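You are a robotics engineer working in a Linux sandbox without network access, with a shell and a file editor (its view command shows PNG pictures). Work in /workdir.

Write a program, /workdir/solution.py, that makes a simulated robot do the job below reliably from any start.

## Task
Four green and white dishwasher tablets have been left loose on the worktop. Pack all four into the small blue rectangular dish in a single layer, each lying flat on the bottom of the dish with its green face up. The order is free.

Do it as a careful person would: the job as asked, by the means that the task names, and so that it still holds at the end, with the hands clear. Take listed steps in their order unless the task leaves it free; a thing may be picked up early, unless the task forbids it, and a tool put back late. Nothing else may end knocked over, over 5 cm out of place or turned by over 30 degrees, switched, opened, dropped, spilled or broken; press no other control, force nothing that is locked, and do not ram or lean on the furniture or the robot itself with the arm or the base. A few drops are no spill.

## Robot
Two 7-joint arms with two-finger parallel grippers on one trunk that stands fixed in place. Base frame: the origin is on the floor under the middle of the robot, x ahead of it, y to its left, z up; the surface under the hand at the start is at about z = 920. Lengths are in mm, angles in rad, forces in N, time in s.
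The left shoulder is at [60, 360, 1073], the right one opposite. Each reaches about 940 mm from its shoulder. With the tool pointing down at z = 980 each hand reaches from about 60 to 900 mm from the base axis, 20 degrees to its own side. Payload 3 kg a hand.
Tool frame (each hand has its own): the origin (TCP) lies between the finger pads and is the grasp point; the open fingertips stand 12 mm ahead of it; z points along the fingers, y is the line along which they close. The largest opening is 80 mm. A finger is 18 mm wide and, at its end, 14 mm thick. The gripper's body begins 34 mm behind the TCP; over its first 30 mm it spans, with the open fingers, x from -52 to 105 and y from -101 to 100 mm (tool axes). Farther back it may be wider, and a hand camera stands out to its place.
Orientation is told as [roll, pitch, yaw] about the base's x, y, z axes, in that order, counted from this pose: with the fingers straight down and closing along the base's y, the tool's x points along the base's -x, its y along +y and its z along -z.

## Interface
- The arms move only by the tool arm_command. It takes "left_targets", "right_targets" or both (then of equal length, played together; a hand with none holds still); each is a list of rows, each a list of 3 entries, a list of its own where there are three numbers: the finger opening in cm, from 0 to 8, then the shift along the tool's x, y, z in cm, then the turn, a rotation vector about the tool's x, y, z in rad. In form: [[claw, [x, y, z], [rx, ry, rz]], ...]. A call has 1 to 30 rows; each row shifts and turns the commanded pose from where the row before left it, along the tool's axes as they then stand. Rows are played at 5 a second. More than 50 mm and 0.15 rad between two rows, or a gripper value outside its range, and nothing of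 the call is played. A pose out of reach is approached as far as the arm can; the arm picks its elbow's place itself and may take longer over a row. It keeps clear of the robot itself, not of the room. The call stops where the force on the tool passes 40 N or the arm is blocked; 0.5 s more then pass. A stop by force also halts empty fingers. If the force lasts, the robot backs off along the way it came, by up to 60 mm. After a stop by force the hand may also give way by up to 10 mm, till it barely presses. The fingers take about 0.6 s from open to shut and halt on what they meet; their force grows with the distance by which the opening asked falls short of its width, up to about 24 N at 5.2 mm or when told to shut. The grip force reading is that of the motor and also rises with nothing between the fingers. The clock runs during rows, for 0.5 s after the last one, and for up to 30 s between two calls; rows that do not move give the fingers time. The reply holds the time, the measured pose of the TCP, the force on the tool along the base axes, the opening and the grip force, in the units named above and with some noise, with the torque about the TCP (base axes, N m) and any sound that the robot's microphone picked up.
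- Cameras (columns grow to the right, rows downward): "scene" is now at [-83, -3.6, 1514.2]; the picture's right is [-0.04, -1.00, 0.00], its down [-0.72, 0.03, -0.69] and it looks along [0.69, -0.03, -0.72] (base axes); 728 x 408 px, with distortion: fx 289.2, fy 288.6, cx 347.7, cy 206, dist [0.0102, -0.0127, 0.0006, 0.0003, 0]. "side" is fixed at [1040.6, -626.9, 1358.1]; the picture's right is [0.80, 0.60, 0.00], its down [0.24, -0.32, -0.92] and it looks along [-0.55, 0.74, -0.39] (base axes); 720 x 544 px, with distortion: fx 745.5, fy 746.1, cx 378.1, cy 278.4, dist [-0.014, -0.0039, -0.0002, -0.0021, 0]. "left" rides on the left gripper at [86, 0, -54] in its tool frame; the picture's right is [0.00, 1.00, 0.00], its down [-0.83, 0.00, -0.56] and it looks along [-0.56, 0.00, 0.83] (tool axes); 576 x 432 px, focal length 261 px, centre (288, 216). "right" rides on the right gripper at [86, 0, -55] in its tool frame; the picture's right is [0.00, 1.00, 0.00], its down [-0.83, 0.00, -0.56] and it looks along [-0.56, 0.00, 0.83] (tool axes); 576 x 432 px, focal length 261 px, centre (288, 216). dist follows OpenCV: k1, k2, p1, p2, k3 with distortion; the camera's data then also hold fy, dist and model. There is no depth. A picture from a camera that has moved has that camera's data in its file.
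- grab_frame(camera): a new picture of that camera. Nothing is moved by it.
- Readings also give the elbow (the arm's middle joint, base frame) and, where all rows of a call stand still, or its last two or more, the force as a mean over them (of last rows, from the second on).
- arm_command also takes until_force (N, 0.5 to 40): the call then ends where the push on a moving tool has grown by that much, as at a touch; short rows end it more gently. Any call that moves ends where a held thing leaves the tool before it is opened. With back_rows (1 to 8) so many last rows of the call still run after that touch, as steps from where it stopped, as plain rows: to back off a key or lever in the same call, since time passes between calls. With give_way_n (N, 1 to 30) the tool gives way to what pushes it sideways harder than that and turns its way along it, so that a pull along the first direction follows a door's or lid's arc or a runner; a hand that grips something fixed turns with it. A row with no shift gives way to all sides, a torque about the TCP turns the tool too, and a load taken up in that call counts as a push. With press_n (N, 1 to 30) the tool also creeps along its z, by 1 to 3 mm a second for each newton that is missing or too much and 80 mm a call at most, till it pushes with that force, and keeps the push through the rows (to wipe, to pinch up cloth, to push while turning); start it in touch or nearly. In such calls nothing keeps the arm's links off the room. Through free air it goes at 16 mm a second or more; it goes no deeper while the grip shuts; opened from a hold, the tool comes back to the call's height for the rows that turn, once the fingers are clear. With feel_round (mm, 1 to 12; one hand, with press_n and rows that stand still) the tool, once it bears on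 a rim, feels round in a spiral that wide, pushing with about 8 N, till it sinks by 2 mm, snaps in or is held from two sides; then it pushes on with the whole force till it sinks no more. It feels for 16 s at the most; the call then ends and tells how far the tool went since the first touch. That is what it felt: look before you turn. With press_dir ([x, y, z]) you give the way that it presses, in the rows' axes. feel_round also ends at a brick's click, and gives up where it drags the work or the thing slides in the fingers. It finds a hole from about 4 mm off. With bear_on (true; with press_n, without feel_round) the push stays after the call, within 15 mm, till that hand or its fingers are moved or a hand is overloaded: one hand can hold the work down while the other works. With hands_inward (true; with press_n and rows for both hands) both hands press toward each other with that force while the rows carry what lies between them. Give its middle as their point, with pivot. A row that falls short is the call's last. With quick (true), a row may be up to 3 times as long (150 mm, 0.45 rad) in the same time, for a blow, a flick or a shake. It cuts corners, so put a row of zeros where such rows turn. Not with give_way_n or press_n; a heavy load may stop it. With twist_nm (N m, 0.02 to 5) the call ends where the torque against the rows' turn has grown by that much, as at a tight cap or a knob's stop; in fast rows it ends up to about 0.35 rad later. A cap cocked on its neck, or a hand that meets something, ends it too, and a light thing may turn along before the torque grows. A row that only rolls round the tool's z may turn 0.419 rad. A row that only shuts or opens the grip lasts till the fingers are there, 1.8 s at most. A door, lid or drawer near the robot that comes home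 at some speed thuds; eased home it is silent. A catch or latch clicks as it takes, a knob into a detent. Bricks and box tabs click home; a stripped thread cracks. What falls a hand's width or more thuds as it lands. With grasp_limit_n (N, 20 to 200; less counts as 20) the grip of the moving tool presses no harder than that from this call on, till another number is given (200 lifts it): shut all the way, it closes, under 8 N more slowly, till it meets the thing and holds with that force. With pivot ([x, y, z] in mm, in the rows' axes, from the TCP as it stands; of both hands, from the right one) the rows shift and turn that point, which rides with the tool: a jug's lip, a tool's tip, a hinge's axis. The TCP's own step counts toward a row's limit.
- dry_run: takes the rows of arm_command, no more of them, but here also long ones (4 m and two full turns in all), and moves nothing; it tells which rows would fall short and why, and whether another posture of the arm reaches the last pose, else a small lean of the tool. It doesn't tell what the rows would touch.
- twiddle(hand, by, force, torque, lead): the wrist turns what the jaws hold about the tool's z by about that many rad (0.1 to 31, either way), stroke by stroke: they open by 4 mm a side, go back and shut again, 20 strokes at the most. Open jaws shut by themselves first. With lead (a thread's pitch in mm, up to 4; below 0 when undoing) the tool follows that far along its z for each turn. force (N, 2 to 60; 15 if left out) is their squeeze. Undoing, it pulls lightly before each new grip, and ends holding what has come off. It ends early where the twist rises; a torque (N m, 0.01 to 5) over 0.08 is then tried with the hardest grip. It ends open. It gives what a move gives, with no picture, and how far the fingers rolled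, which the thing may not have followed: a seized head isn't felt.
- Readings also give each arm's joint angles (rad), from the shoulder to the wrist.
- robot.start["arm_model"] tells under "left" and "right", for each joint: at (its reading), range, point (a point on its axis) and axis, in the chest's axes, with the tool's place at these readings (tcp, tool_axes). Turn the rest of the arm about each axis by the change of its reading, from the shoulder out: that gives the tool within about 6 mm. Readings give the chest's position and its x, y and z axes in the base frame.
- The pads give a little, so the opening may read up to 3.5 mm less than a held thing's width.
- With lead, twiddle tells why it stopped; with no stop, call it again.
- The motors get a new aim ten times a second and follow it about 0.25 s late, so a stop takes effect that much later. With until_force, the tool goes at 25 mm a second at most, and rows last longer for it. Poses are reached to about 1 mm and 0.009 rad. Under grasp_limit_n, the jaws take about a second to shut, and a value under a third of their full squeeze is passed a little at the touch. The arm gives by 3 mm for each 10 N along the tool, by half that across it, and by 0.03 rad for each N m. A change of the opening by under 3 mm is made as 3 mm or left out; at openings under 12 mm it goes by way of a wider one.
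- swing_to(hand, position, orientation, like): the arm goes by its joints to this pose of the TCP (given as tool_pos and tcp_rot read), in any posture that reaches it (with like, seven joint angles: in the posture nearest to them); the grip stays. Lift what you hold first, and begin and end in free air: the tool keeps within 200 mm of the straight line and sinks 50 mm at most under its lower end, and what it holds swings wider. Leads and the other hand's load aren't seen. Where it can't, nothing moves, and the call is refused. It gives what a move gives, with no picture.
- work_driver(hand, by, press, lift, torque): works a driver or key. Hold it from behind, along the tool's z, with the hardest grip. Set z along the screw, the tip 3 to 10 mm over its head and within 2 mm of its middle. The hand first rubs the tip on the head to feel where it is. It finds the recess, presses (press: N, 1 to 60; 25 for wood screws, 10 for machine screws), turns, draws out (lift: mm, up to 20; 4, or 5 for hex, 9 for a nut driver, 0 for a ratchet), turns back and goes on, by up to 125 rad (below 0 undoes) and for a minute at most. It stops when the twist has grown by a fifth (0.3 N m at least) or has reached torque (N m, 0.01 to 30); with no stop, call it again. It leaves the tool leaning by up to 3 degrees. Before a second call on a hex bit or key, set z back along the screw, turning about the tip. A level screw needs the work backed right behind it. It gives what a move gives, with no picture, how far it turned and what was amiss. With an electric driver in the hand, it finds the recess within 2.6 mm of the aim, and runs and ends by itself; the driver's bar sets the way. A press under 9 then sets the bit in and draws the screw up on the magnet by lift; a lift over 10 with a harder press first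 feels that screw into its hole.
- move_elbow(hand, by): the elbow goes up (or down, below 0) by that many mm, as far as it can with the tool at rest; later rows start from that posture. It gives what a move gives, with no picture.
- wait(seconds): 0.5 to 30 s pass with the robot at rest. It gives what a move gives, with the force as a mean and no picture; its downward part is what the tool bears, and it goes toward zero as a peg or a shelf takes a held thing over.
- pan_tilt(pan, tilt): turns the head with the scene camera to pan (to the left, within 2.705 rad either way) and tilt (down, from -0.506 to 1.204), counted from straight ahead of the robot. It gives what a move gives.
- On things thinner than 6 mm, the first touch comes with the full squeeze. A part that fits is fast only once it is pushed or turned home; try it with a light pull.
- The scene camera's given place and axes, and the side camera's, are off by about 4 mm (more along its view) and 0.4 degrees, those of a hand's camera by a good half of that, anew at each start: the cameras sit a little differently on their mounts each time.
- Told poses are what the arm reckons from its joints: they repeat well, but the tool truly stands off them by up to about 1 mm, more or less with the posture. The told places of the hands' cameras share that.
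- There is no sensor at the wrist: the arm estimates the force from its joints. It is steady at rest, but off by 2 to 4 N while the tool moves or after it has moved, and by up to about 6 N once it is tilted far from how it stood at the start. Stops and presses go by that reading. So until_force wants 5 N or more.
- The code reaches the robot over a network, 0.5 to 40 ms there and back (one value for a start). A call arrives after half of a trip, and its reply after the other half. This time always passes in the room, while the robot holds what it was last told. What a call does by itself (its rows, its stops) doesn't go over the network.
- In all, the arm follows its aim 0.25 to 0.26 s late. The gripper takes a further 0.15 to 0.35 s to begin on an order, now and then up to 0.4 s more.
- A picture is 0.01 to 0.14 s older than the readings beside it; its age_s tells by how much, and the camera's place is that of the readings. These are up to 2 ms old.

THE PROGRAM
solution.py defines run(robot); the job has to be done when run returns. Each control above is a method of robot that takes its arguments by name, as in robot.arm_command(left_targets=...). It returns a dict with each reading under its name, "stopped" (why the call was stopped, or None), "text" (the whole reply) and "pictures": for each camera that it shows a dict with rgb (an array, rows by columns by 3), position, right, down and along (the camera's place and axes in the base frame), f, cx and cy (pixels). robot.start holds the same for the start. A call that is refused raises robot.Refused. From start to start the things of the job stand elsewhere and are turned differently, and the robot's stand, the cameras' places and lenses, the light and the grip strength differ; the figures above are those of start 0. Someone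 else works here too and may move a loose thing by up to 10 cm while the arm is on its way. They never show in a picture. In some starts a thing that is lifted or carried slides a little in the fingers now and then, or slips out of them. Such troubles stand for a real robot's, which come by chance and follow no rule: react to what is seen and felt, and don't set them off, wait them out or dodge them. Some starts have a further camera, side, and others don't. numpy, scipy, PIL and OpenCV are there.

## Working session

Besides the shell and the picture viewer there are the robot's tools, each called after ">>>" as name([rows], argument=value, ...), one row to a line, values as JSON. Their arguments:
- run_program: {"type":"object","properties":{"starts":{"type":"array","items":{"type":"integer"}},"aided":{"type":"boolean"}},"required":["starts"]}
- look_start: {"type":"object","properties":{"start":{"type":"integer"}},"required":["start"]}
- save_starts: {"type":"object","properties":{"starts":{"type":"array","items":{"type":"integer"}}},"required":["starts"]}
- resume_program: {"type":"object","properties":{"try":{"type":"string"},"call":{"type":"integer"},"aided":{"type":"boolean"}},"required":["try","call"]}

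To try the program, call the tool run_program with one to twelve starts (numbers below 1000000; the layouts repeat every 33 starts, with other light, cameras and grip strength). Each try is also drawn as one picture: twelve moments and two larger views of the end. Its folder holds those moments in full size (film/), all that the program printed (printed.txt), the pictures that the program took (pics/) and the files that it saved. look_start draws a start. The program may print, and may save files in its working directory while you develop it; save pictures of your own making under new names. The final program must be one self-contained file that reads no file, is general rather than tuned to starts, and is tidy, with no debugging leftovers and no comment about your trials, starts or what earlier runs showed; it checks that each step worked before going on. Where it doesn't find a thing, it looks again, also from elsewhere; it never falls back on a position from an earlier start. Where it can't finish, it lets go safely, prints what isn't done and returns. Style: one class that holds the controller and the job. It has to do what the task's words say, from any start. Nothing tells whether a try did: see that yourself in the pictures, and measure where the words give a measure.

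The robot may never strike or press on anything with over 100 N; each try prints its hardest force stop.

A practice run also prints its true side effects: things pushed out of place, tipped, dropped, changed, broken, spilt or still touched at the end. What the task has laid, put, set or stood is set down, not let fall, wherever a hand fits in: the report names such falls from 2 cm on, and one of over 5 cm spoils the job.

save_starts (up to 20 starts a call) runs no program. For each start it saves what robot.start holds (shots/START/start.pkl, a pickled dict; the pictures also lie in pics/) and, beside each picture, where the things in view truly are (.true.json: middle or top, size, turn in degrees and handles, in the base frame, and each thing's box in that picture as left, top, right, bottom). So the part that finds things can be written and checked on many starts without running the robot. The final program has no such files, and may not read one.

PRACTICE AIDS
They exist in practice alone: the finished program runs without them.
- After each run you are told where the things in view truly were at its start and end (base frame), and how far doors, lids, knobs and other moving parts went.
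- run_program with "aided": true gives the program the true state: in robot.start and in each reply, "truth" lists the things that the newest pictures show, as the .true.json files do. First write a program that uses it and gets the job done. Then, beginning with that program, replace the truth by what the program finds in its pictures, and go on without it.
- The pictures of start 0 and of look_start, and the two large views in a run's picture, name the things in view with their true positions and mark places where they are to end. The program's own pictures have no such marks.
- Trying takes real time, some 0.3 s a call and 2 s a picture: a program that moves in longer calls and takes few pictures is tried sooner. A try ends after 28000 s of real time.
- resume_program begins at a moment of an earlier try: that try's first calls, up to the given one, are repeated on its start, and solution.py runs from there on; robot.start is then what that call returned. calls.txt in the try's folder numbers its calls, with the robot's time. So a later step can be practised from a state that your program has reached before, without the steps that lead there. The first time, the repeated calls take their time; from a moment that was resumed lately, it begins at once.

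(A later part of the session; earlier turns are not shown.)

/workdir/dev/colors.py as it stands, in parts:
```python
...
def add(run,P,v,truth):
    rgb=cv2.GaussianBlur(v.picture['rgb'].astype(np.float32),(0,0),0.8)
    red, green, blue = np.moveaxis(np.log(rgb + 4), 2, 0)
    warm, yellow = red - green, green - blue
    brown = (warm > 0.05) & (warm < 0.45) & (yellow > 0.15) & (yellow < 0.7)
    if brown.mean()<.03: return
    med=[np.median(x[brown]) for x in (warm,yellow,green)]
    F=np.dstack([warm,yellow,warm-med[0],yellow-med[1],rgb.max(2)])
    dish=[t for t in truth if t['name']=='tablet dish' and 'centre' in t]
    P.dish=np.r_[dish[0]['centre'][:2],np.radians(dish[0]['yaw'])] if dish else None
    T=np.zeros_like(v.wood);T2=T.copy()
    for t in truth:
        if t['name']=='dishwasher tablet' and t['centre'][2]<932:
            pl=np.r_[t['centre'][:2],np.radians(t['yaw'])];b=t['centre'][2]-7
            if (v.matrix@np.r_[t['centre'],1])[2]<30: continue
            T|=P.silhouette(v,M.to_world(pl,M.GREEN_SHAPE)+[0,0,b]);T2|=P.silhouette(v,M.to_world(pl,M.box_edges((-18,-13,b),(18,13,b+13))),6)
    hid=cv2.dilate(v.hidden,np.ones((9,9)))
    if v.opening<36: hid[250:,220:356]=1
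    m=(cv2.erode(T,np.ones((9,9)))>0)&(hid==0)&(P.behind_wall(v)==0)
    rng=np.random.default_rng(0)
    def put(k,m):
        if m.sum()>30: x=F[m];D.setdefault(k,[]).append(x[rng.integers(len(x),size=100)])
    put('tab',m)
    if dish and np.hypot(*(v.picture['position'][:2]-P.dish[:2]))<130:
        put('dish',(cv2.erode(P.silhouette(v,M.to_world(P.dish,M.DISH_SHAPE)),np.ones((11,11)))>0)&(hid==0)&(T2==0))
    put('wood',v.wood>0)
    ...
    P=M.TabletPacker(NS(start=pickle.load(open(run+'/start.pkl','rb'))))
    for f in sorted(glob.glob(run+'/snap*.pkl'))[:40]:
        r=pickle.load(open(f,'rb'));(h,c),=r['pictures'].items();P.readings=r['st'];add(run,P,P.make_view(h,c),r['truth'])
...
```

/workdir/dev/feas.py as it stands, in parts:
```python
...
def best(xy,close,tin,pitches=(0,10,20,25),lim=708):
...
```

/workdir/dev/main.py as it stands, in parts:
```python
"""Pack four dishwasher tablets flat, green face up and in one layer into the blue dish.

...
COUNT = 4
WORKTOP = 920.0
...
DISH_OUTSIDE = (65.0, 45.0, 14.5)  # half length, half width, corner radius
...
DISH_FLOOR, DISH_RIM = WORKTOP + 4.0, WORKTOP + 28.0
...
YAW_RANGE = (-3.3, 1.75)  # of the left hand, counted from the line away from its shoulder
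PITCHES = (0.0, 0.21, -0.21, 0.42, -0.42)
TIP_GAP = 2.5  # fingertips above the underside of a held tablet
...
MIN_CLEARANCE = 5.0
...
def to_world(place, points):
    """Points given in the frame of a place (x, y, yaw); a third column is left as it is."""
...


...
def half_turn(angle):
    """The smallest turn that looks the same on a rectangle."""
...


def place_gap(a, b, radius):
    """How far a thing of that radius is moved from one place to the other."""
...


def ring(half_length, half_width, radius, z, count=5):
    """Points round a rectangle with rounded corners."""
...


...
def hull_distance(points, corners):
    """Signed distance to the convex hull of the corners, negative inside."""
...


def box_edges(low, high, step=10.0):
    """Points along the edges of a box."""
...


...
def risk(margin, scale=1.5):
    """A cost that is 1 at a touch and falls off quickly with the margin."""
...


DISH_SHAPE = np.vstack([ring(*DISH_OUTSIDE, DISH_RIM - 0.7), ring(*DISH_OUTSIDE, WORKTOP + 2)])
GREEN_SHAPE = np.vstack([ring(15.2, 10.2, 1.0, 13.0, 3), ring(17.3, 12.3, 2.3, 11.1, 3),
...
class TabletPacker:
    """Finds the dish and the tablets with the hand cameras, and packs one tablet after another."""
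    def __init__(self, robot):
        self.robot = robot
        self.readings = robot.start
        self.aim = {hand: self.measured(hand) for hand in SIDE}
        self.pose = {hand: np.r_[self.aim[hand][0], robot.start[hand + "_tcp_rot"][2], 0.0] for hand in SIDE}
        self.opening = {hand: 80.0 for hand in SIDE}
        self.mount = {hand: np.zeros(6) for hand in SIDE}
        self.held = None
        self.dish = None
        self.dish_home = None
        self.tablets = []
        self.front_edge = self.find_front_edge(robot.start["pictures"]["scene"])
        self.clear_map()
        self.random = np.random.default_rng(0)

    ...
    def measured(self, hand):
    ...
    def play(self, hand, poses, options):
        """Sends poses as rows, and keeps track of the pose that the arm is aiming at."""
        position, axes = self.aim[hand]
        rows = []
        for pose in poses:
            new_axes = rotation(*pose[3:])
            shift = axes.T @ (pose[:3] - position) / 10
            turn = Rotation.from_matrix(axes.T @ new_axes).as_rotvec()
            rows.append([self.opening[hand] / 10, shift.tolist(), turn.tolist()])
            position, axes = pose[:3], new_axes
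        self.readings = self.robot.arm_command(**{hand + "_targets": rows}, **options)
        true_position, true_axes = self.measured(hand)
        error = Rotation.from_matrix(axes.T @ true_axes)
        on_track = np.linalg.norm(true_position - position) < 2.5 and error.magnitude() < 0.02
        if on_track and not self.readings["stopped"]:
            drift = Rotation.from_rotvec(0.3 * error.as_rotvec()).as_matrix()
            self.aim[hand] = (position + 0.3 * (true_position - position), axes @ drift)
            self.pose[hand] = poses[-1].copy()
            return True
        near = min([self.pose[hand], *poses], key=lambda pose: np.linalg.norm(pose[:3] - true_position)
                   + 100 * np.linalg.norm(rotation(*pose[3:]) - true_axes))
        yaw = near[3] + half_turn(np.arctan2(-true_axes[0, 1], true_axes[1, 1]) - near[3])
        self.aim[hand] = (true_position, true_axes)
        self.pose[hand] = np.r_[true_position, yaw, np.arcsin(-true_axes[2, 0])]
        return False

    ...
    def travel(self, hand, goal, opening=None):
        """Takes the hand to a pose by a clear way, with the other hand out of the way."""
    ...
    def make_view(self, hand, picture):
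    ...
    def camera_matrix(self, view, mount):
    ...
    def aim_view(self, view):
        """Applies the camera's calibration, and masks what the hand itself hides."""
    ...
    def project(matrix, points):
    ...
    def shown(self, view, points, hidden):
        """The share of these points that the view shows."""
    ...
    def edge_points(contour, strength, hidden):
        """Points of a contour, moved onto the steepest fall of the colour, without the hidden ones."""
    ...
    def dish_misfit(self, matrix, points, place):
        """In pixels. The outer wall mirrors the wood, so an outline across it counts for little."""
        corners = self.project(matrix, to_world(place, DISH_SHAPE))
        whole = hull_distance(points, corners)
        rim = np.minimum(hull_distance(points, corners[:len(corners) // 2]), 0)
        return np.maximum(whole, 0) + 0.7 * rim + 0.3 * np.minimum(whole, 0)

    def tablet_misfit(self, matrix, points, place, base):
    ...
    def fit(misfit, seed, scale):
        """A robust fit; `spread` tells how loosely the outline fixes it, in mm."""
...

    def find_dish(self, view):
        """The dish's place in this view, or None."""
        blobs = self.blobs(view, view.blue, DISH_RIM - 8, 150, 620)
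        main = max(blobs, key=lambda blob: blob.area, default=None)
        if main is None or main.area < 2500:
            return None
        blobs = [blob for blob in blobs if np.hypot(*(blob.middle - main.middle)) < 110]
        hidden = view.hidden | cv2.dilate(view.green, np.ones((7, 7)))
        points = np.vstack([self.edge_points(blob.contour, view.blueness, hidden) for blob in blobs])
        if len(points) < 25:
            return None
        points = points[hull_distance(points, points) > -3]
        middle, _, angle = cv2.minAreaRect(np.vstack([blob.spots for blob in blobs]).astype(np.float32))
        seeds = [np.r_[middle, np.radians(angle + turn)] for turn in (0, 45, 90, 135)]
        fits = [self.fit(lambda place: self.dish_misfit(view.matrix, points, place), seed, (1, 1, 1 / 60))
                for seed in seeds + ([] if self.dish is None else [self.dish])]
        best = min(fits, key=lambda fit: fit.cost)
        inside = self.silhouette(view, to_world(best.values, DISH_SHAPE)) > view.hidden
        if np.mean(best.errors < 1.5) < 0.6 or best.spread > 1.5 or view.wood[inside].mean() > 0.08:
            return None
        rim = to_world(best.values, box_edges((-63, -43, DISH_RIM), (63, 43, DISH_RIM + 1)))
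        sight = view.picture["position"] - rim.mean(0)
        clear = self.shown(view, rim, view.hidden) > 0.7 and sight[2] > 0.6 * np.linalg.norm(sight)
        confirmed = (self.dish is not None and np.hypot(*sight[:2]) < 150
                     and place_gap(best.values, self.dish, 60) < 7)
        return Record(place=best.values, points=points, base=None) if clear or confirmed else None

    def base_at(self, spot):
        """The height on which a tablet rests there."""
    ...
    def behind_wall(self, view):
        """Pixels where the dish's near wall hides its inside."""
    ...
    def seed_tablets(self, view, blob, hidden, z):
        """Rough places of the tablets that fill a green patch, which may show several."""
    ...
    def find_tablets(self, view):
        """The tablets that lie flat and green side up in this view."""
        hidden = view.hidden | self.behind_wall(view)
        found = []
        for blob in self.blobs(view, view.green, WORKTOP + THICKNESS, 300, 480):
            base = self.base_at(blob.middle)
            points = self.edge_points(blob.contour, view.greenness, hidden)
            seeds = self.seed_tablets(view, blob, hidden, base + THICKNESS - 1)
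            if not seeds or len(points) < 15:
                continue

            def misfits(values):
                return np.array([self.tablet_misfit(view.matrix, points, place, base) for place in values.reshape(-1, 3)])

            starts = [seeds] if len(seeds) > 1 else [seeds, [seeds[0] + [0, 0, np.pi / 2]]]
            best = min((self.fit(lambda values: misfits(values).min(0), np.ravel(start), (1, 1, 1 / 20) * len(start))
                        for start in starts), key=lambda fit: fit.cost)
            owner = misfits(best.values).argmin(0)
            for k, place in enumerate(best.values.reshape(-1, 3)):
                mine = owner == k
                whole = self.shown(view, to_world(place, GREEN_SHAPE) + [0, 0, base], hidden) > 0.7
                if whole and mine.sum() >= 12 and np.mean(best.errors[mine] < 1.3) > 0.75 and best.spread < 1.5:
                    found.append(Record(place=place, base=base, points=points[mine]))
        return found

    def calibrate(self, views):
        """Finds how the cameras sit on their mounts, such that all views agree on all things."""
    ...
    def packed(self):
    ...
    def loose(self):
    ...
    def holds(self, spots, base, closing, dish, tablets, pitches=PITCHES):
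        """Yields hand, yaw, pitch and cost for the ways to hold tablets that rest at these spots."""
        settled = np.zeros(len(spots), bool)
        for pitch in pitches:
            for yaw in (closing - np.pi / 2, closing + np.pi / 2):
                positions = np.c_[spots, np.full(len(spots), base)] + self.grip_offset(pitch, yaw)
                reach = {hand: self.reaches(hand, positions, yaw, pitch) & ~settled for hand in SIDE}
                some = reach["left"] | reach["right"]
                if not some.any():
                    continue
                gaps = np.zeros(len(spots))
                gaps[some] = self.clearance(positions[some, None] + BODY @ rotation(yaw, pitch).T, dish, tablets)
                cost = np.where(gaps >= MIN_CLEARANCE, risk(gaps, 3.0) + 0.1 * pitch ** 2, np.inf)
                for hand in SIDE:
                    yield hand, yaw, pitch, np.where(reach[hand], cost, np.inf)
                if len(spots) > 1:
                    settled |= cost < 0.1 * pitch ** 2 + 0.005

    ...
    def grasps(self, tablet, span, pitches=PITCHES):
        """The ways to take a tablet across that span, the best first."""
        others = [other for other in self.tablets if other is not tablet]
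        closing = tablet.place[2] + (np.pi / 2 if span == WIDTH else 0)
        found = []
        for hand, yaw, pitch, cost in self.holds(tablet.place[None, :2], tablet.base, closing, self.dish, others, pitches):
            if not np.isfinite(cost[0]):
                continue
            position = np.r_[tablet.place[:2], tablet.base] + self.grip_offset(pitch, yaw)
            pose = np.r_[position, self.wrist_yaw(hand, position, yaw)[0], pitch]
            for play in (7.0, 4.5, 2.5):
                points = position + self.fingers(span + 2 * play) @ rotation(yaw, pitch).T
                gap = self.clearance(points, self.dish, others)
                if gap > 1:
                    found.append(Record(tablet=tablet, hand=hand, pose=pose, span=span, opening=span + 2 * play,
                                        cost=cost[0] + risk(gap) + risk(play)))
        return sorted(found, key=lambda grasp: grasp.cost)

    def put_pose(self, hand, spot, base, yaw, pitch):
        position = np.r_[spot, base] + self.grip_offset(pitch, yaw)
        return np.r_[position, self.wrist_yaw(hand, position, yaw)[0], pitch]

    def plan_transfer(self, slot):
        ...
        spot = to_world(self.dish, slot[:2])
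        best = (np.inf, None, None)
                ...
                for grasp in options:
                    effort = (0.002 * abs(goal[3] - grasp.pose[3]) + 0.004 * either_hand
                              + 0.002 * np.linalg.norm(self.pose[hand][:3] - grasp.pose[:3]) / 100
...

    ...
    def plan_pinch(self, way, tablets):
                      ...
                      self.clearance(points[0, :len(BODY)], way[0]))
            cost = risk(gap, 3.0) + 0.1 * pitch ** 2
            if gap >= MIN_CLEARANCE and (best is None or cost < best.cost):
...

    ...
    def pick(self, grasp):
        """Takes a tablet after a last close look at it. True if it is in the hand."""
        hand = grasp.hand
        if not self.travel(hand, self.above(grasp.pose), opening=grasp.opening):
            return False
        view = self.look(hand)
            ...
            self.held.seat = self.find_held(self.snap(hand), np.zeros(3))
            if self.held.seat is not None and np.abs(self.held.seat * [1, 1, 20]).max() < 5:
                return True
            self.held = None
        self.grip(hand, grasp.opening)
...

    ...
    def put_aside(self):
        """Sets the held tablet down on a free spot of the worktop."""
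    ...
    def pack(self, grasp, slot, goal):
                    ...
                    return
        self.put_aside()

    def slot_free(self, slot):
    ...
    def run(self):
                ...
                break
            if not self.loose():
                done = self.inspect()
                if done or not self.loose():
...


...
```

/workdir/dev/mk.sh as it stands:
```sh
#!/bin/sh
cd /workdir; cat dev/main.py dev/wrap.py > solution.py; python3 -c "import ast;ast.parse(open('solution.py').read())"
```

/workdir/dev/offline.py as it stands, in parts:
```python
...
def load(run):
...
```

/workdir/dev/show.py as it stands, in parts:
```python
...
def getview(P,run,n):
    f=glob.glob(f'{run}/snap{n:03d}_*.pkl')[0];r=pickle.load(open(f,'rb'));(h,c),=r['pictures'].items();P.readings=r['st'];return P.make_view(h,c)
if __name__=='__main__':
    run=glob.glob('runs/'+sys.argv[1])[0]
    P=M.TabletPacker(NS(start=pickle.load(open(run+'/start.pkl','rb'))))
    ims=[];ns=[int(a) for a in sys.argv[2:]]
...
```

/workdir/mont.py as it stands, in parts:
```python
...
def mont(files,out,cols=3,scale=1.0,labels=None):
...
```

View /tmp/a.png

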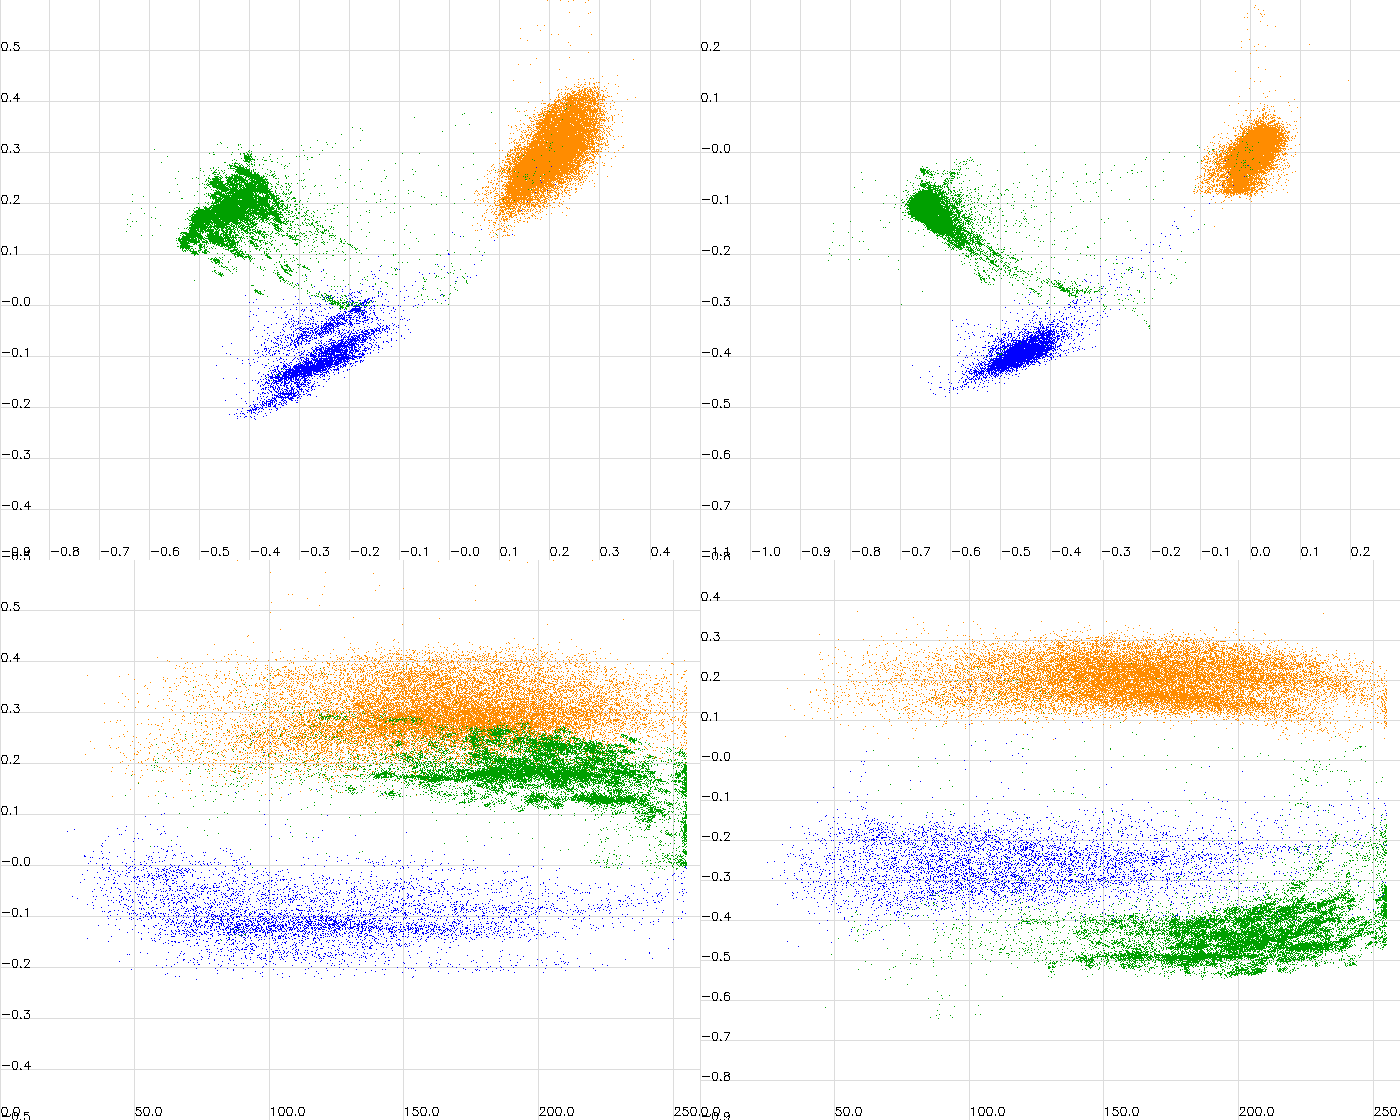

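```bash
cd /workdir; python3 - <<'EOF'
exec(open('/dev/stdin').read()) if False else None
EOF
cat > dev/ed.py <<'EOF'
s=open('/workdir/dev/main.py').read()
def rep(a,b,n=1):
    global s
    assert s.count(a)==n,(s.count(a),a)
    s=s.replace(a,b)
def between(a,b,new):
    global s
    assert s.count(a)==1,(s.count(a),a)
    i=s.index(a);j=s.index(b,i);s=s[:i]+new+s[j:]
def save(): open('/workdir/dev/main.py','w').write(s)
EOF
python3 - <<'EOF'
exec(open('/workdir/dev/ed.py').read())
between("    @staticmethod\n    def wood_mask","        rows, columns = np.nonzero(",'''    @staticmethod
    def classify(picture):
        """Masks of the wood, the green and the blue; the wood's own tint tells the colour cast."""
        rgb = cv2.GaussianBlur(picture["rgb"].astype(np.float32), (0, 0), 0.8)
        red, green, blue = np.moveaxis(np.log(rgb + 4), 2, 0)
        warm, yellow = red - green, green - blue
        brown = (warm > 0.05) & (warm < 0.45) & (yellow > 0.15) & (yellow < 0.7)
        usual = [np.median(value[brown]) for value in (warm, yellow, green)] if brown.mean() > 0.03 else (0.2, 0.3, 5)
        warmer, yellower, lighter = warm - usual[0], yellow - usual[1], green - usual[2]
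        is_wood = (np.abs(warmer - 0.3 * yellower) < 0.09) & (yellower > -0.08) & (yellower < 0.3) & (lighter > -1.3)
        glaring = (rgb[..., 1] > 215) & (yellow > -0.005)
        is_green = (warm < -0.12) & (glaring | ((warmer < -0.38) & (yellower - 0.85 * warmer > 0.22)))
        is_blue = ~is_green & (warm + yellow < -0.06) & (warmer + yellower < -0.6) & (warmer < -0.28) & (lighter > -2)
        return Record(wood=cv2.morphologyEx(is_wood.astype(np.uint8), cv2.MORPH_CLOSE, np.ones((3, 3))),
                      green=is_green.astype(np.uint8), blue=is_blue.astype(np.uint8),
                      greenness=rgb @ np.float32([-1, 2, -1]), blueness=rgb @ np.float32([-1, 0, 1]))

    def find_front_edge(self, picture):
        """The x of the worktop's front edge, from the head camera."""
        wood = self.classify(picture).wood
''')
between("        rgb = cv2.GaussianBlur(picture[\"rgb\"].astype(np.float32), (0, 0), 0.8)\n        red, green, blue = np.moveaxis(rgb, 2, 0)","        self.aim_view(view)\n        return view",'''        view = Record(hand=hand, picture=picture, tool=self.measured(hand),
                      opening=self.readings[hand + "_grip_width"], **vars(self.classify(picture)))
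''')
save()
EOF
cat > dev/regress.py <<'EOF'
import sys;sys.path.insert(0,'.');sys.path.insert(0,'dev')
from show import *
import os
def replay(run):
    """yields P, n, view, true dish, true tablets"""
    P=M.TabletPacker(NS(start=pickle.load(open(run+'/start.pkl','rb'))))
    key=run+'/mount.pkl'
    if os.path.exists(key) and not os.environ.get('RECAL'): P.mount=pickle.load(open(key,'rb'))
    else:
        P.calibrate([P.make_view(h,P.readings['pictures'][h]) for h in M.SIDE]+[getview(P,run,n) for n in range(1,7)]);pickle.dump(P.mount,open(key,'wb'))
    dish=None
    for f in sorted(glob.glob(run+'/snap*.pkl'))[:int(os.environ.get('N',32))]:
        n=int(f.split('snap')[1][:3]);r=pickle.load(open(f,'rb'));(h,c),=r['pictures'].items();P.readings=r['st'];tr=r['truth'] or []
        pl=lambda t:np.r_[t['centre'][:2],np.radians(t['yaw'])]
        dish=next((pl(t) for t in tr if t['name']=='tablet dish' and 'centre' in t),dish)
        tabs=[NS(place=pl(t),base=920. if t['centre'][2]<929 else 924.,z=t['centre'][2]) for t in tr if t['name']=='dishwasher tablet']
        P.held=None;pos,ax=P.measured(h)
        for t in tabs:
            if t.z>935 or (np.hypot(*(t.place[:2]-pos[:2]))<10 and pos[2]<945):
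                P.held=NS(hand=h,corners=(M.to_world(t.place,M.box_edges((-17.5,-12.5,t.z-7),(17.5,12.5,t.z+6.5),18))-pos)@ax);tabs=[x for x in tabs if x is not t]
        P.dish=dish;P.tablets=tabs
        yield P,n,P.make_view(h,c),dish,tabs
if __name__=='__main__':
    E={'dish':[],'tab':[]};miss=0;ims=[];labels=[]
    for run in sorted(sum([glob.glob('runs/'+a) for a in sys.argv[1:]],[])):
        for P,n,v,dish,tabs in replay(run):
            d=P.find_dish(v);T=P.find_tablets(v);bad=[]
            if dish is not None:
                rim=M.to_world(dish,M.box_edges((-63,-43,948),(63,43,949)));sh=P.shown(v,rim,v.hidden);sight=v.picture['position']-rim.mean(0)
                if d:
                    e=np.r_[d.place[:2]-dish[:2],np.degrees(M.half_turn(d.place[2]-dish[2]))];E['dish'].append(e)
                    if np.hypot(*e[:2])>3.5 or abs(e[2])>1.5: bad.append(f'dish err {e}')
                elif np.hypot(*(v.tool[0][:2]-dish[:2]))<60 and v.tool[0][2]>960 or (sh>.9 and sight[2]>.7*np.linalg.norm(sight)): bad.append(f'dish miss {sh:.2f}')
            hid=v.hidden|P.behind_wall(v)
            for t in T:
                g=min(tabs,key=lambda x:np.hypot(*(x.place-t.place)[:2]),default=None)
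                e=np.r_[t.place[:2]-g.place[:2],np.degrees(M.half_turn(t.place[2]-g.place[2]))] if g else np.full(3,99);E['tab'].append(e)
                if np.hypot(*e[:2])>4.5 or abs(e[2])>3: bad.append(f'tab err {e}')
            for g in tabs:
                dist=np.linalg.norm(np.r_[g.place[:2],930]-v.picture['position'])
                if not any(np.hypot(*(g.place-t.place)[:2])<10 for t in T) and dist<330 and P.shown(v,M.to_world(g.place,M.GREEN_SHAPE)+[0,0,g.base],hid)>.95 and v.picture['position'][2]-933>.5*dist:
                    bad.append(f'tab miss {g.place} d={dist:.0f}')
            if bad:
                print(run,n,bad);im=v.picture['rgb'][...,::-1].copy()
                for m,c in ((v.green,(0,0,255)),(v.blue,(0,255,255))): cv2.drawContours(im,cv2.findContours(m,cv2.RETR_LIST,cv2.CHAIN_APPROX_NONE)[0],-1,c,1)
                ims.append(im);labels.append(f'{run[5:]} {n}')
    for k,e in E.items(): print(k,len(e),np.percentile(np.abs(e),[50,90,99],axis=0).ravel())
    if ims: mont(ims[:12],'/tmp/a.png',3,1.0,labels[:12])
EOF
time python3 dev/regress.py '007*'
```

```text
runs/007_start1 22 ['dish err [ 1.5 -4.6 -0.5]']
runs/007_start2 27 ['tab miss [657.  -67.    0.8] d=97']
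runs/007_start2 28 ['tab miss [620.  -54.   -0.7] d=118', 'tab miss [657.  -67.    0.8] d=108']
runs/007_start3 7 ['tab err [-20.    3.2   6.5]']
runs/007_start3 10 ['dish miss 0.81', 'tab err [ 0.7 -5.3 -0.3]']
runs/007_start3 23 ['dish miss 0.75']
runs/007_start3 28 ['dish miss 0.73']
dish 54 [0.4 1.  0.2 1.1 2.2 0.6 1.4 4.  1.3]
tab 144 [0.7 0.9 0.3 1.6 2.1 0.9 2.  3.6 2.2]
real	0m23.952s
user	0m26.659s
sys	0m0.156s
```

View /tmp/a.png

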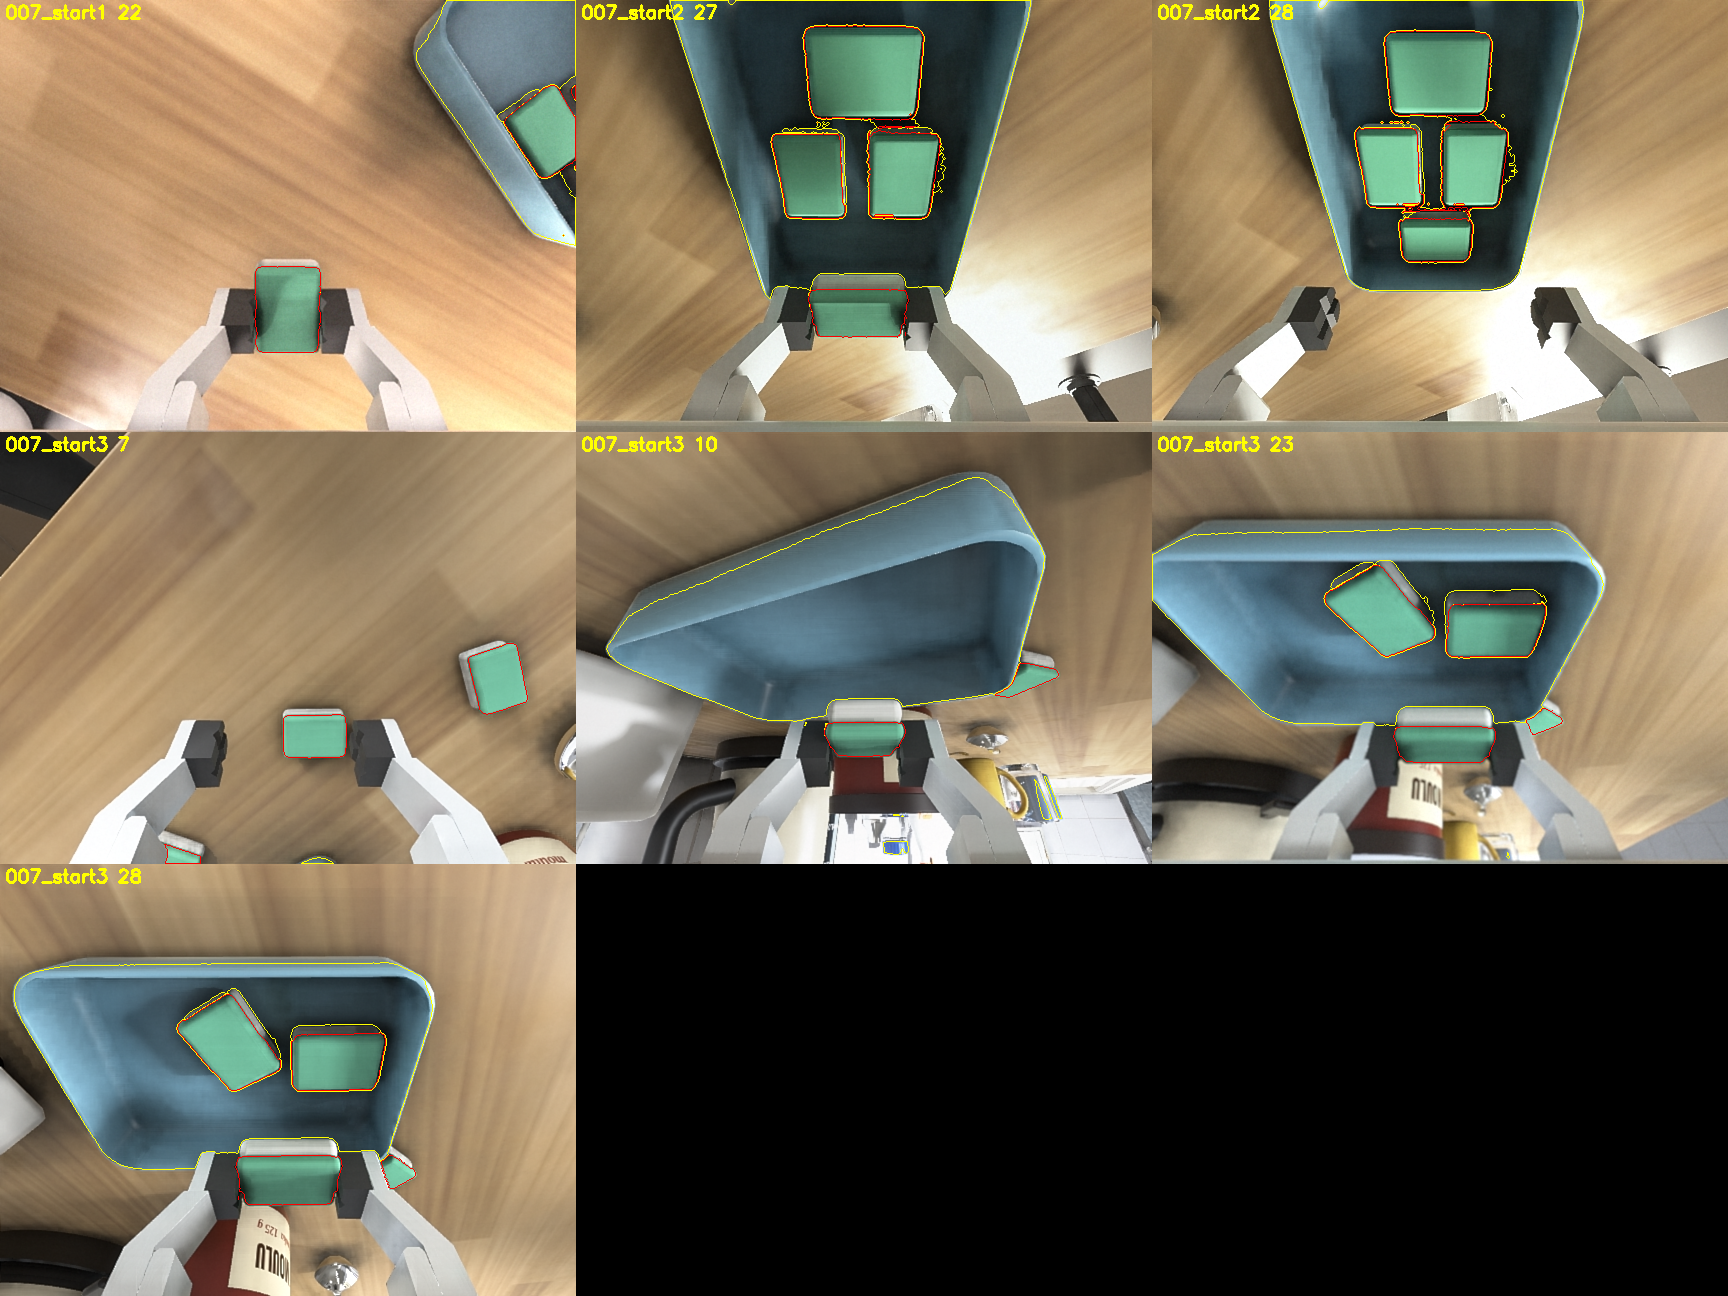

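```bash
cd /workdir; cat > dev/shape3.py <<'EOF'
import sys;sys.path.insert(0,'.');sys.path.insert(0,'dev')
from regress import *
from scipy.optimize import least_squares
np.set_printoptions(precision=2,suppress=True,linewidth=200)
ims=[]
for run in sys.argv[1:]:
  for hand in M.SIDE:
    obs=[];tobs=[]
    for P,n,v,dish,tabs in replay('runs/'+run):
        if v.hand!=hand or dish is None: continue
        blobs=[b for b in P.blobs(v,v.blue,940,150,620) if np.hypot(*(b.middle-dish[:2]))<100]
        sight=v.picture['position']-np.r_[dish[:2],940]
        if not blobs or np.hypot(*sight[:2])>170: continue
        hidden = v.hidden | cv2.dilate(v.green, np.ones((7, 7)))
        pts=np.vstack([P.edge_points(b.contour,v.blueness,hidden) for b in blobs])
        if len(pts)<30: continue
        pts=pts[M.hull_distance(pts,pts)>-3];obs.append((n,v,pts,dish))
        for t in P.find_tablets(v):
            g=min(tabs,key=lambda x:np.hypot(*(x.place-t.place)[:2]));tobs.append((v,t.points,g))
    if len(obs)<5: continue
    def shape(q): return np.vstack([M.ring(65+q[0],45+q[0],q[1],q[2]),M.ring(65+q[3],45+q[3],q[4],q[5])])
    def res(x,cat=True):
        out=[M.hull_distance(pts,P.project(P.camera_matrix(v,x[6:12]),M.to_world(pl+np.r_[x[12:14],0]+x[14+3*k:][:3]*[1,1,.02],shape(x[:6])))) for k,(n,v,pts,pl) in enumerate(obs)]
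        t=[P.tablet_misfit(P.camera_matrix(v,x[6:12]),pts,g.place+np.r_[x[12:14],0],g.base)*.3 for v,pts,g in tobs]
        return np.concatenate(out+t+[3*x[14:],x[6:12]*.8]) if cat else out
    x0=np.r_[0,14.5,947.3,0,14.5,922,P.mount[hand],0,0,np.zeros(3*len(obs))]
    r=least_squares(res,x0,loss='cauchy',f_scale=1,max_nfev=15);print(run,hand,r.x[:6],r.x[6:12],P.mount[hand],r.x[12:14])
    for k,(o,e) in enumerate(zip(obs,res(r.x,False))): print('   ',o[0],r.x[14+3*k:][:3],np.percentile(e,[5,25,50,75,95]))
EOF
python3 dev/shape3.py 007_start3 007_start2 007_start1 | cut -c1-200
```

```text
007_start3 left [  0.31  13.71 946.49  -0.92  13.51 922.7 ] [-0.22  0.57  1.96 -0.19 -1.47 -1.06] [-0.47  0.66  2.59 -0.1  -1.97 -0.75] [-0.07 -1.22]
    4 [ 0.   -0.16  0.02] [-0.02  0.06  0.18  0.36  0.73]
    5 [-0.03 -0.17  0.03] [-2.76 -1.51 -0.21  0.1   0.44]
    6 [ 0.38 -0.41  0.  ] [-0.39 -0.11  0.04  0.16  0.48]
    10 [0.24 0.05 0.33] [-11.54  -7.45  -1.79  -0.58   2.58]
    15 [ 0.05 -0.29  0.15] [-14.61  -0.14   0.47   0.98   1.4 ]
    16 [-0.02 -0.51  0.08] [-2.67  0.13  0.47  0.56  0.86]
    19 [-0.4   0.2  -0.05] [-0.82 -0.3   0.    0.28  1.59]
    20 [-0.2  -0.32  0.23] [-0.18  0.02  0.13  0.55  1.45]
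    28 [-0.14  0.52  0.03] [-1.63 -1.02 -0.43  0.09  3.45]
007_start2 left [  0.15  13.85 946.19  -1.8   10.36 920.58] [ 0.78  1.44  0.76 -0.36 -0.29 -1.55] [-0.42  1.38 -0.34  0.21 -1.99 -3.09] [-0.49 -0.3 ]
    4 [-0.56  0.21 -0.07] [-0.32  0.31  0.41  0.52  0.61]
    5 [-0.15 -0.07 -0.1 ] [-0.54 -0.21 -0.1   0.09  0.27]
    6 [ 0.14 -0.95 -0.12] [-0.96 -0.51 -0.29  0.05  0.37]
    9 [-0.09  0.02 -0.01] [-1.89 -0.23  0.06  0.2   0.82]
    10 [-0.05 -0.06  0.06] [-0.72 -0.18  0.    0.27  0.89]
    14 [-0.12  0.47 -0.02] [-1.29 -0.34 -0.17  0.13  0.47]
    19 [0.17 0.37 0.03] [-0.95 -0.2   0.14  0.33  0.83]
    20 [-0.05  0.08  0.07] [-0.6  -0.22 -0.03  0.15  0.41]
007_start2 right [  0.05  13.82 946.41  -0.56  15.74 923.87] [ 1.81  0.46 -2.36 -1.24  0.21  1.27] [ 2.14  0.28 -2.96 -1.12  0.78  0.25] [-0.9  -0.36]
    1 [ 0.03  0.11 -0.02] [-0.17  0.    0.07  0.14  0.45]
    2 [-0.04  0.12  0.1 ] [-0.38 -0.2  -0.12 -0.02  0.33]
    3 [-0.22  0.1  -0.06] [-0.48 -0.09  0.04  0.12  0.32]
    23 [-0.04  0.13 -0.08] [-1.68 -0.25 -0.04  0.05  0.65]
    24 [-0.09  0.12 -0.21] [-2.24 -0.52 -0.17  0.03  0.53]
    25 [-0.94 -0.53  0.16] [-0.27 -0.17 -0.08  0.07  0.89]
    26 [-1.52 -0.09  1.8 ] [-1.66 -0.39  0.05  0.56  0.93]
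    27 [ 0.07 -0.15 -0.05] [-0.01  0.14  0.22  0.28  0.48]
    28 [ 0.04  0.13 -0.04] [-0.42 -0.18 -0.09 -0.01  0.21]
007_start1 left [  0.24  13.99 945.89  -1.58   9.79 920.77] [-1.1  -1.6  -0.7  -3.01  1.77 -0.83] [-2.31 -1.88 -1.95 -2.38  0.24  0.93] [ 0.26 -0.  ]
    4 [0.11 0.25 0.01] [-0.22 -0.04  0.08  0.23  0.3 ]
    5 [-0.72 -0.65 -0.03] [-0.54 -0.31 -0.03  0.07  0.23]
    6 [ 0.05 -0.21 -0.07] [-0.19 -0.    0.07  0.15  0.27]
    9 [-0.5  0.3 -0.1] [-1.81 -0.34 -0.05  0.28  0.5 ]
    10 [-0.15  0.19 -0.15] [-1.14 -0.09  0.17  0.44  1.53]
    13 [ 0.73 -0.15 -0.06] [-0.61 -0.11 -0.04  0.08  0.9 ]
    14 [ 0.56 -0.27  0.  ] [-0.51 -0.05  0.11  0.46  1.12]
    24 [ 0.18 -0.7  -0.21] [-6.04 -0.27 -0.02  0.12  0.71]
    25 [-0.09 -3.35 -0.13] [-4.67 -0.28  0.04  0.19  0.42]
    26 [-0.22 -0.74 -0.2 ] [-0.8  -0.21 -0.02  0.24  0.94]
    27 [-0.14 -0.25 -0.03] [-0.85 -0.47 -0.23 -0.06  0.22]
    28 [ 0.08 -0.4   0.02] [-0.12 -0.01  0.11  0.22  0.37]
007_start1 right [  0.28  13.93 946.26  -1.23  11.75 922.39] [0.75 0.25 0.15 1.04 1.42 0.96] [ 1.06 -0.63 -1.26  3.02  1.56  1.25] [ 0.15 -2.29]
    1 [ 0.21 -0.25  0.01] [-0.21  0.11  0.26  0.36  0.51]
    2 [-0.19 -0.83 -0.18] [-0.25 -0.06  0.03  0.14  0.3 ]
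    3 [ 0.   -0.32 -0.07] [-0.39 -0.27 -0.11  0.12  0.4 ]
    17 [-0.32  1.21  0.12] [-9.53 -2.16 -0.25  0.39  1.52]
    18 [-0.24  1.59 -0.11] [-5.18 -0.45 -0.02  0.31  1.08]
    21 [-0.08 -0.4  -0.32] [-0.55 -0.17 -0.07  0.07  0.4 ]
    22 [-0.37 -0.33 -0.28] [-6.23 -0.26 -0.05  0.17  0.44]
    23 [-0.28 -0.18 -0.2 ] [-2.39 -0.2   0.02  0.16  0.73]
```

```bash
cd /workdir; python3 - <<'EOF'
exec(open('/workdir/dev/ed.py').read())
rep("DISH_SHAPE = np.vstack([ring(*DISH_OUTSIDE, DISH_RIM - 0.7), ring(*DISH_OUTSIDE, WORKTOP + 2)])",
    "DISH_SHAPE = np.vstack([ring(65.2, 45.2, 13.9, DISH_RIM - 1.7, 7), ring(63.8, 43.8, 12.5, WORKTOP + 2, 7)])")
rep('''        is_blue = ~is_green''','''        is_green &= rgb[..., 1] > 0.45 * cv2.dilate(rgb[..., 1] * is_green, np.ones((17, 17)))
        is_blue = ~is_green''')
rep("return np.maximum(whole, 0) + 0.7 * rim + 0.3 * np.minimum(whole, 0)","return np.maximum(whole, 0) + 0.8 * rim + 0.2 * np.minimum(whole, 0)")
between("        if np.mean(best.errors < 1.5) < 0.6","        return Record(place=best.values, points=points, base=None)",'''        close = best.errors < self.tolerance(view, main, 1.0)
        if close.mean() < 0.6 or best.spread > 1.5 or view.wood[inside].mean() > 0.08:
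            return None
        rim = to_world(best.values, box_edges((-63, -43, DISH_RIM), (63, 43, DISH_RIM + 1)))
        sight = view.picture["position"] - rim.mean(0)
        clear = self.shown(view, rim, view.hidden) > 0.7 and sight[2] > 0.6 * np.linalg.norm(sight)
        confirmed = (self.dish is not None and np.hypot(*(view.tool[0] - self.dish)[:2]) < 70
                     and place_gap(best.values, self.dish, 60) < 7)
''')
rep('''    def find_dish(self, view):''','''    @staticmethod
    def tolerance(view, blob, length):
        """How many pixels an outline may be off: that length at the blob's distance, or the blur."""
        return max(1.4, length * view.picture["f"] / blob.distance)

    def find_dish(self, view):''')
rep('''            owner = misfits(best.values).argmin(0)
''','''            owner = misfits(best.values).argmin(0)
            close = best.errors < self.tolerance(view, blob, 0.65)
''')
rep("np.mean(best.errors[mine] < 1.3) > 0.75","close[mine].mean() > 0.75")
rep('''                cost = np.where(gaps >= MIN_CLEARANCE, risk(gaps, 3.0) + 0.1 * pitch ** 2, np.inf)
''','''                cost = np.where(gaps >= MIN_CLEARANCE, risk(gaps, 3.0) + PITCHES[pitch], np.inf)
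''')
rep("settled |= cost < 0.1 * pitch ** 2 + 0.005","settled |= cost < PITCHES[pitch] + 0.008")
rep("cost = risk(gap, 3.0) + 0.1 * pitch ** 2","cost = risk(gap, 3.0) + PITCHES[pitch]")
rep("PITCHES = (0.0, 0.21, -0.21, 0.42, -0.42)","PITCHES = {0.0: 0.0, -0.21: 0.008, 0.21: 0.015, -0.42: 0.03, 0.42: 0.06}  # with their costs")
rep('''cost=cost[0] + risk(gap) + risk(play)))''','''cost=cost[0] + risk(gap) + risk(play) + self.setbacks(hand, pose)))''')
rep('''    def put_pose(self''','''    def setbacks(self, hand, pose):
        """A cost for each time that this way of holding has come to nothing."""
        return 0.3 * sum(hand == other and np.linalg.norm((pose - tried) * [1, 1, 0, 40, 60]) < 10
                         for other, tried in self.failures)

    def put_pose(self''')
rep('''        self.tablets = []
''','''        self.tablets = []
        self.failures = []
''')
rep('''                    effort = (0.002''','''                    effort = (self.setbacks(hand, goal) + 0.002''')
rep('''        hand = grasp.hand
        if not self.travel(hand, self.above''','''        hand = grasp.hand
        self.failures.append((hand, grasp.pose))
        if not self.travel(hand, self.above''')
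rep('''[1, 1, 20]).max() < 5:
''','''[1, 1, 20]).max() < 5:
                self.failures.pop()
''')
rep('''                    return
        self.put_aside()''','''                    return
            self.failures.append((grasp.hand, goal))
        self.put_aside()''')
rep('''            if not self.loose():
                done''','''            if not self.loose() or len(self.packed()) >= COUNT:
                done''')
save()
EOF
RECAL=1 python3 dev/regress.py '007*' '006*'; dev/mk.sh
```

```text
runs/007_start2 2 ['tab miss [472.  -69.   -2.7] d=278']
runs/007_start2 24 ['tab miss [620.  -54.   -0.7] d=164', 'tab miss [644.  -27.   -0.8] d=165', 'tab miss [657.  -67.    0.8] d=138']
runs/007_start2 28 ['tab miss [620.  -54.   -0.7] d=118']
runs/007_start3 7 ['tab err [-20.1   3.3   6.5]']
runs/007_start3 10 ['tab err [ 0.9 -5.6  0. ]']
dish 69 [0.5 0.8 0.2 1.  2.4 0.3 1.2 3.2 0.8]
tab 186 [0.6 0.9 0.3 1.6 2.  0.9 2.3 3.3 2.2]
```

```bash
cd /workdir; cat > dev/dbg.py <<'EOF'
import sys;sys.path.insert(0,'.');sys.path.insert(0,'dev')
from regress import *
ims=[]
for P,n,v,dish,tabs in replay('runs/'+sys.argv[1]):
    if str(n) not in sys.argv[2:]: continue
    hidden=v.hidden|P.behind_wall(v)
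    im=cv2.resize(v.picture['rgb'][...,::-1],None,fx=2,fy=2,interpolation=cv2.INTER_CUBIC)
    for blob in P.blobs(v,v.green,933,300,480):
        base=P.base_at(blob.middle)
        pts=P.edge_points(blob.contour,v.greenness,hidden);seeds=P.seed_tablets(v,blob,hidden,base+12)
        print(n,blob.middle,blob.area,'seeds',len(seeds),len(pts))
        for p in pts: cv2.circle(im,tuple(np.rint((p+.5)*2).astype(int)),1,(0,0,255),-1)
        if not seeds or len(pts)<10: continue
        mf=lambda values:np.array([P.tablet_misfit(v.matrix,pts,q,base) for q in values.reshape(-1,3)])
        f=P.fit(lambda q:mf(q).min(0),np.ravel(seeds),(1,1,.05)*len(seeds));own=mf(f.values).argmin(0)
        for k,q in enumerate(f.values.reshape(-1,3)):
            e=mf(f.values).min(0)[own==k]
            print('   ',q,len(e),np.percentile(e,[5,25,50,75,95]) if len(e) else '',P.tolerance(v,blob,.65),f.spread,P.shown(v,M.to_world(q,M.GREEN_SHAPE)+[0,0,base],hidden))
            h=cv2.convexHull(np.rint((P.project(v.matrix,M.to_world(q,M.GREEN_SHAPE)+[0,0,base])+.5)*2).astype(np.int32));cv2.polylines(im,[h],True,(255,0,0))
    ims.append(im)
mont(ims,'/tmp/a.png',2,0.8)
EOF
python3 dev/dbg.py 007_start2 2 24 28
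```

```text
2 [520.4  96. ] 710.5428342646919 seeds 1 69
    [518.2 101.1   1.6] 69 [-1.2 -1.1 -0.8 -0.5 -0.4] 1.4 0.9723589710836434 1.0
2 [497.6  27.3] 716.6506055653153 seeds 1 84
    [494.8  31.4   2. ] 84 [-1.7 -1.2 -0.8 -0.4 -0.2] 1.4 0.6300922009095229 1.0
2 [473.  -70.5] 724.6781901498325 seeds 1 123
    [469.7 -68.4   0.5] 123 [-1.7 -1.5 -0.9 -0.5 -0.3] 1.4 0.42636518291172576 1.0
2 [ 449.  -120.1] 767.7663645779248 seeds 1 138
    [ 446.5 -119.4   -0. ] 138 [-3.2 -0.7 -0.3 -0.1  0. ] 1.4 0.2257395457819567 1.0
24 [617.1 -53. ] 846.8868767827516 seeds 1 77
    [615.4 -51.2   2.4] 77 [-4.8 -0.5 -0.3 -0.1  1.4] 1.4 0.2664435145028979 1.0
24 [642.  -26.4] 824.1899952157692 seeds 1 77
    [639.6 -24.5   2.4] 77 [-5.6 -0.7 -0.3 -0.1  1.5] 1.4 0.2807676407402817 1.0
24 [655.2 -66.7] 846.9162828344852 seeds 1 99
    [653.5 -65.4   0.8] 99 [-5.2 -5.  -0.3 -0.1  3.3] 1.4 0.2815644054534703 1.0
28 [600.  -13.8] 853.8885915699848 seeds 1 97
    [600.6 -14.8   0.8] 97 [-2.2 -0.2  0.   0.2  0.5] 1.4 0.20536458969722507 1.0
28 [646.6 -29.8] 863.0893128754105 seeds 1 80
    [643.5 -27.8   2.4] 80 [-0.6 -0.4 -0.3  0.1  0.3] 1.4763256078988467 0.1662646132506932 1.0
28 [623.6 -57.9] 876.8788290666416 seeds 1 88
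    [619.6 -54.3   2.4] 88 [-6.6  0.2  0.4  0.6  5.5] 1.4913183239283596 0.18414932187175062 1.0
28 [657.3 -68.1] 884.7920420019655 seeds 1 84
    [656.9 -68.1   0.8] 84 [-0.1  0.2  0.4  1.3  1.5] 1.6119356497087687 0.12761000722690818 1.0
```

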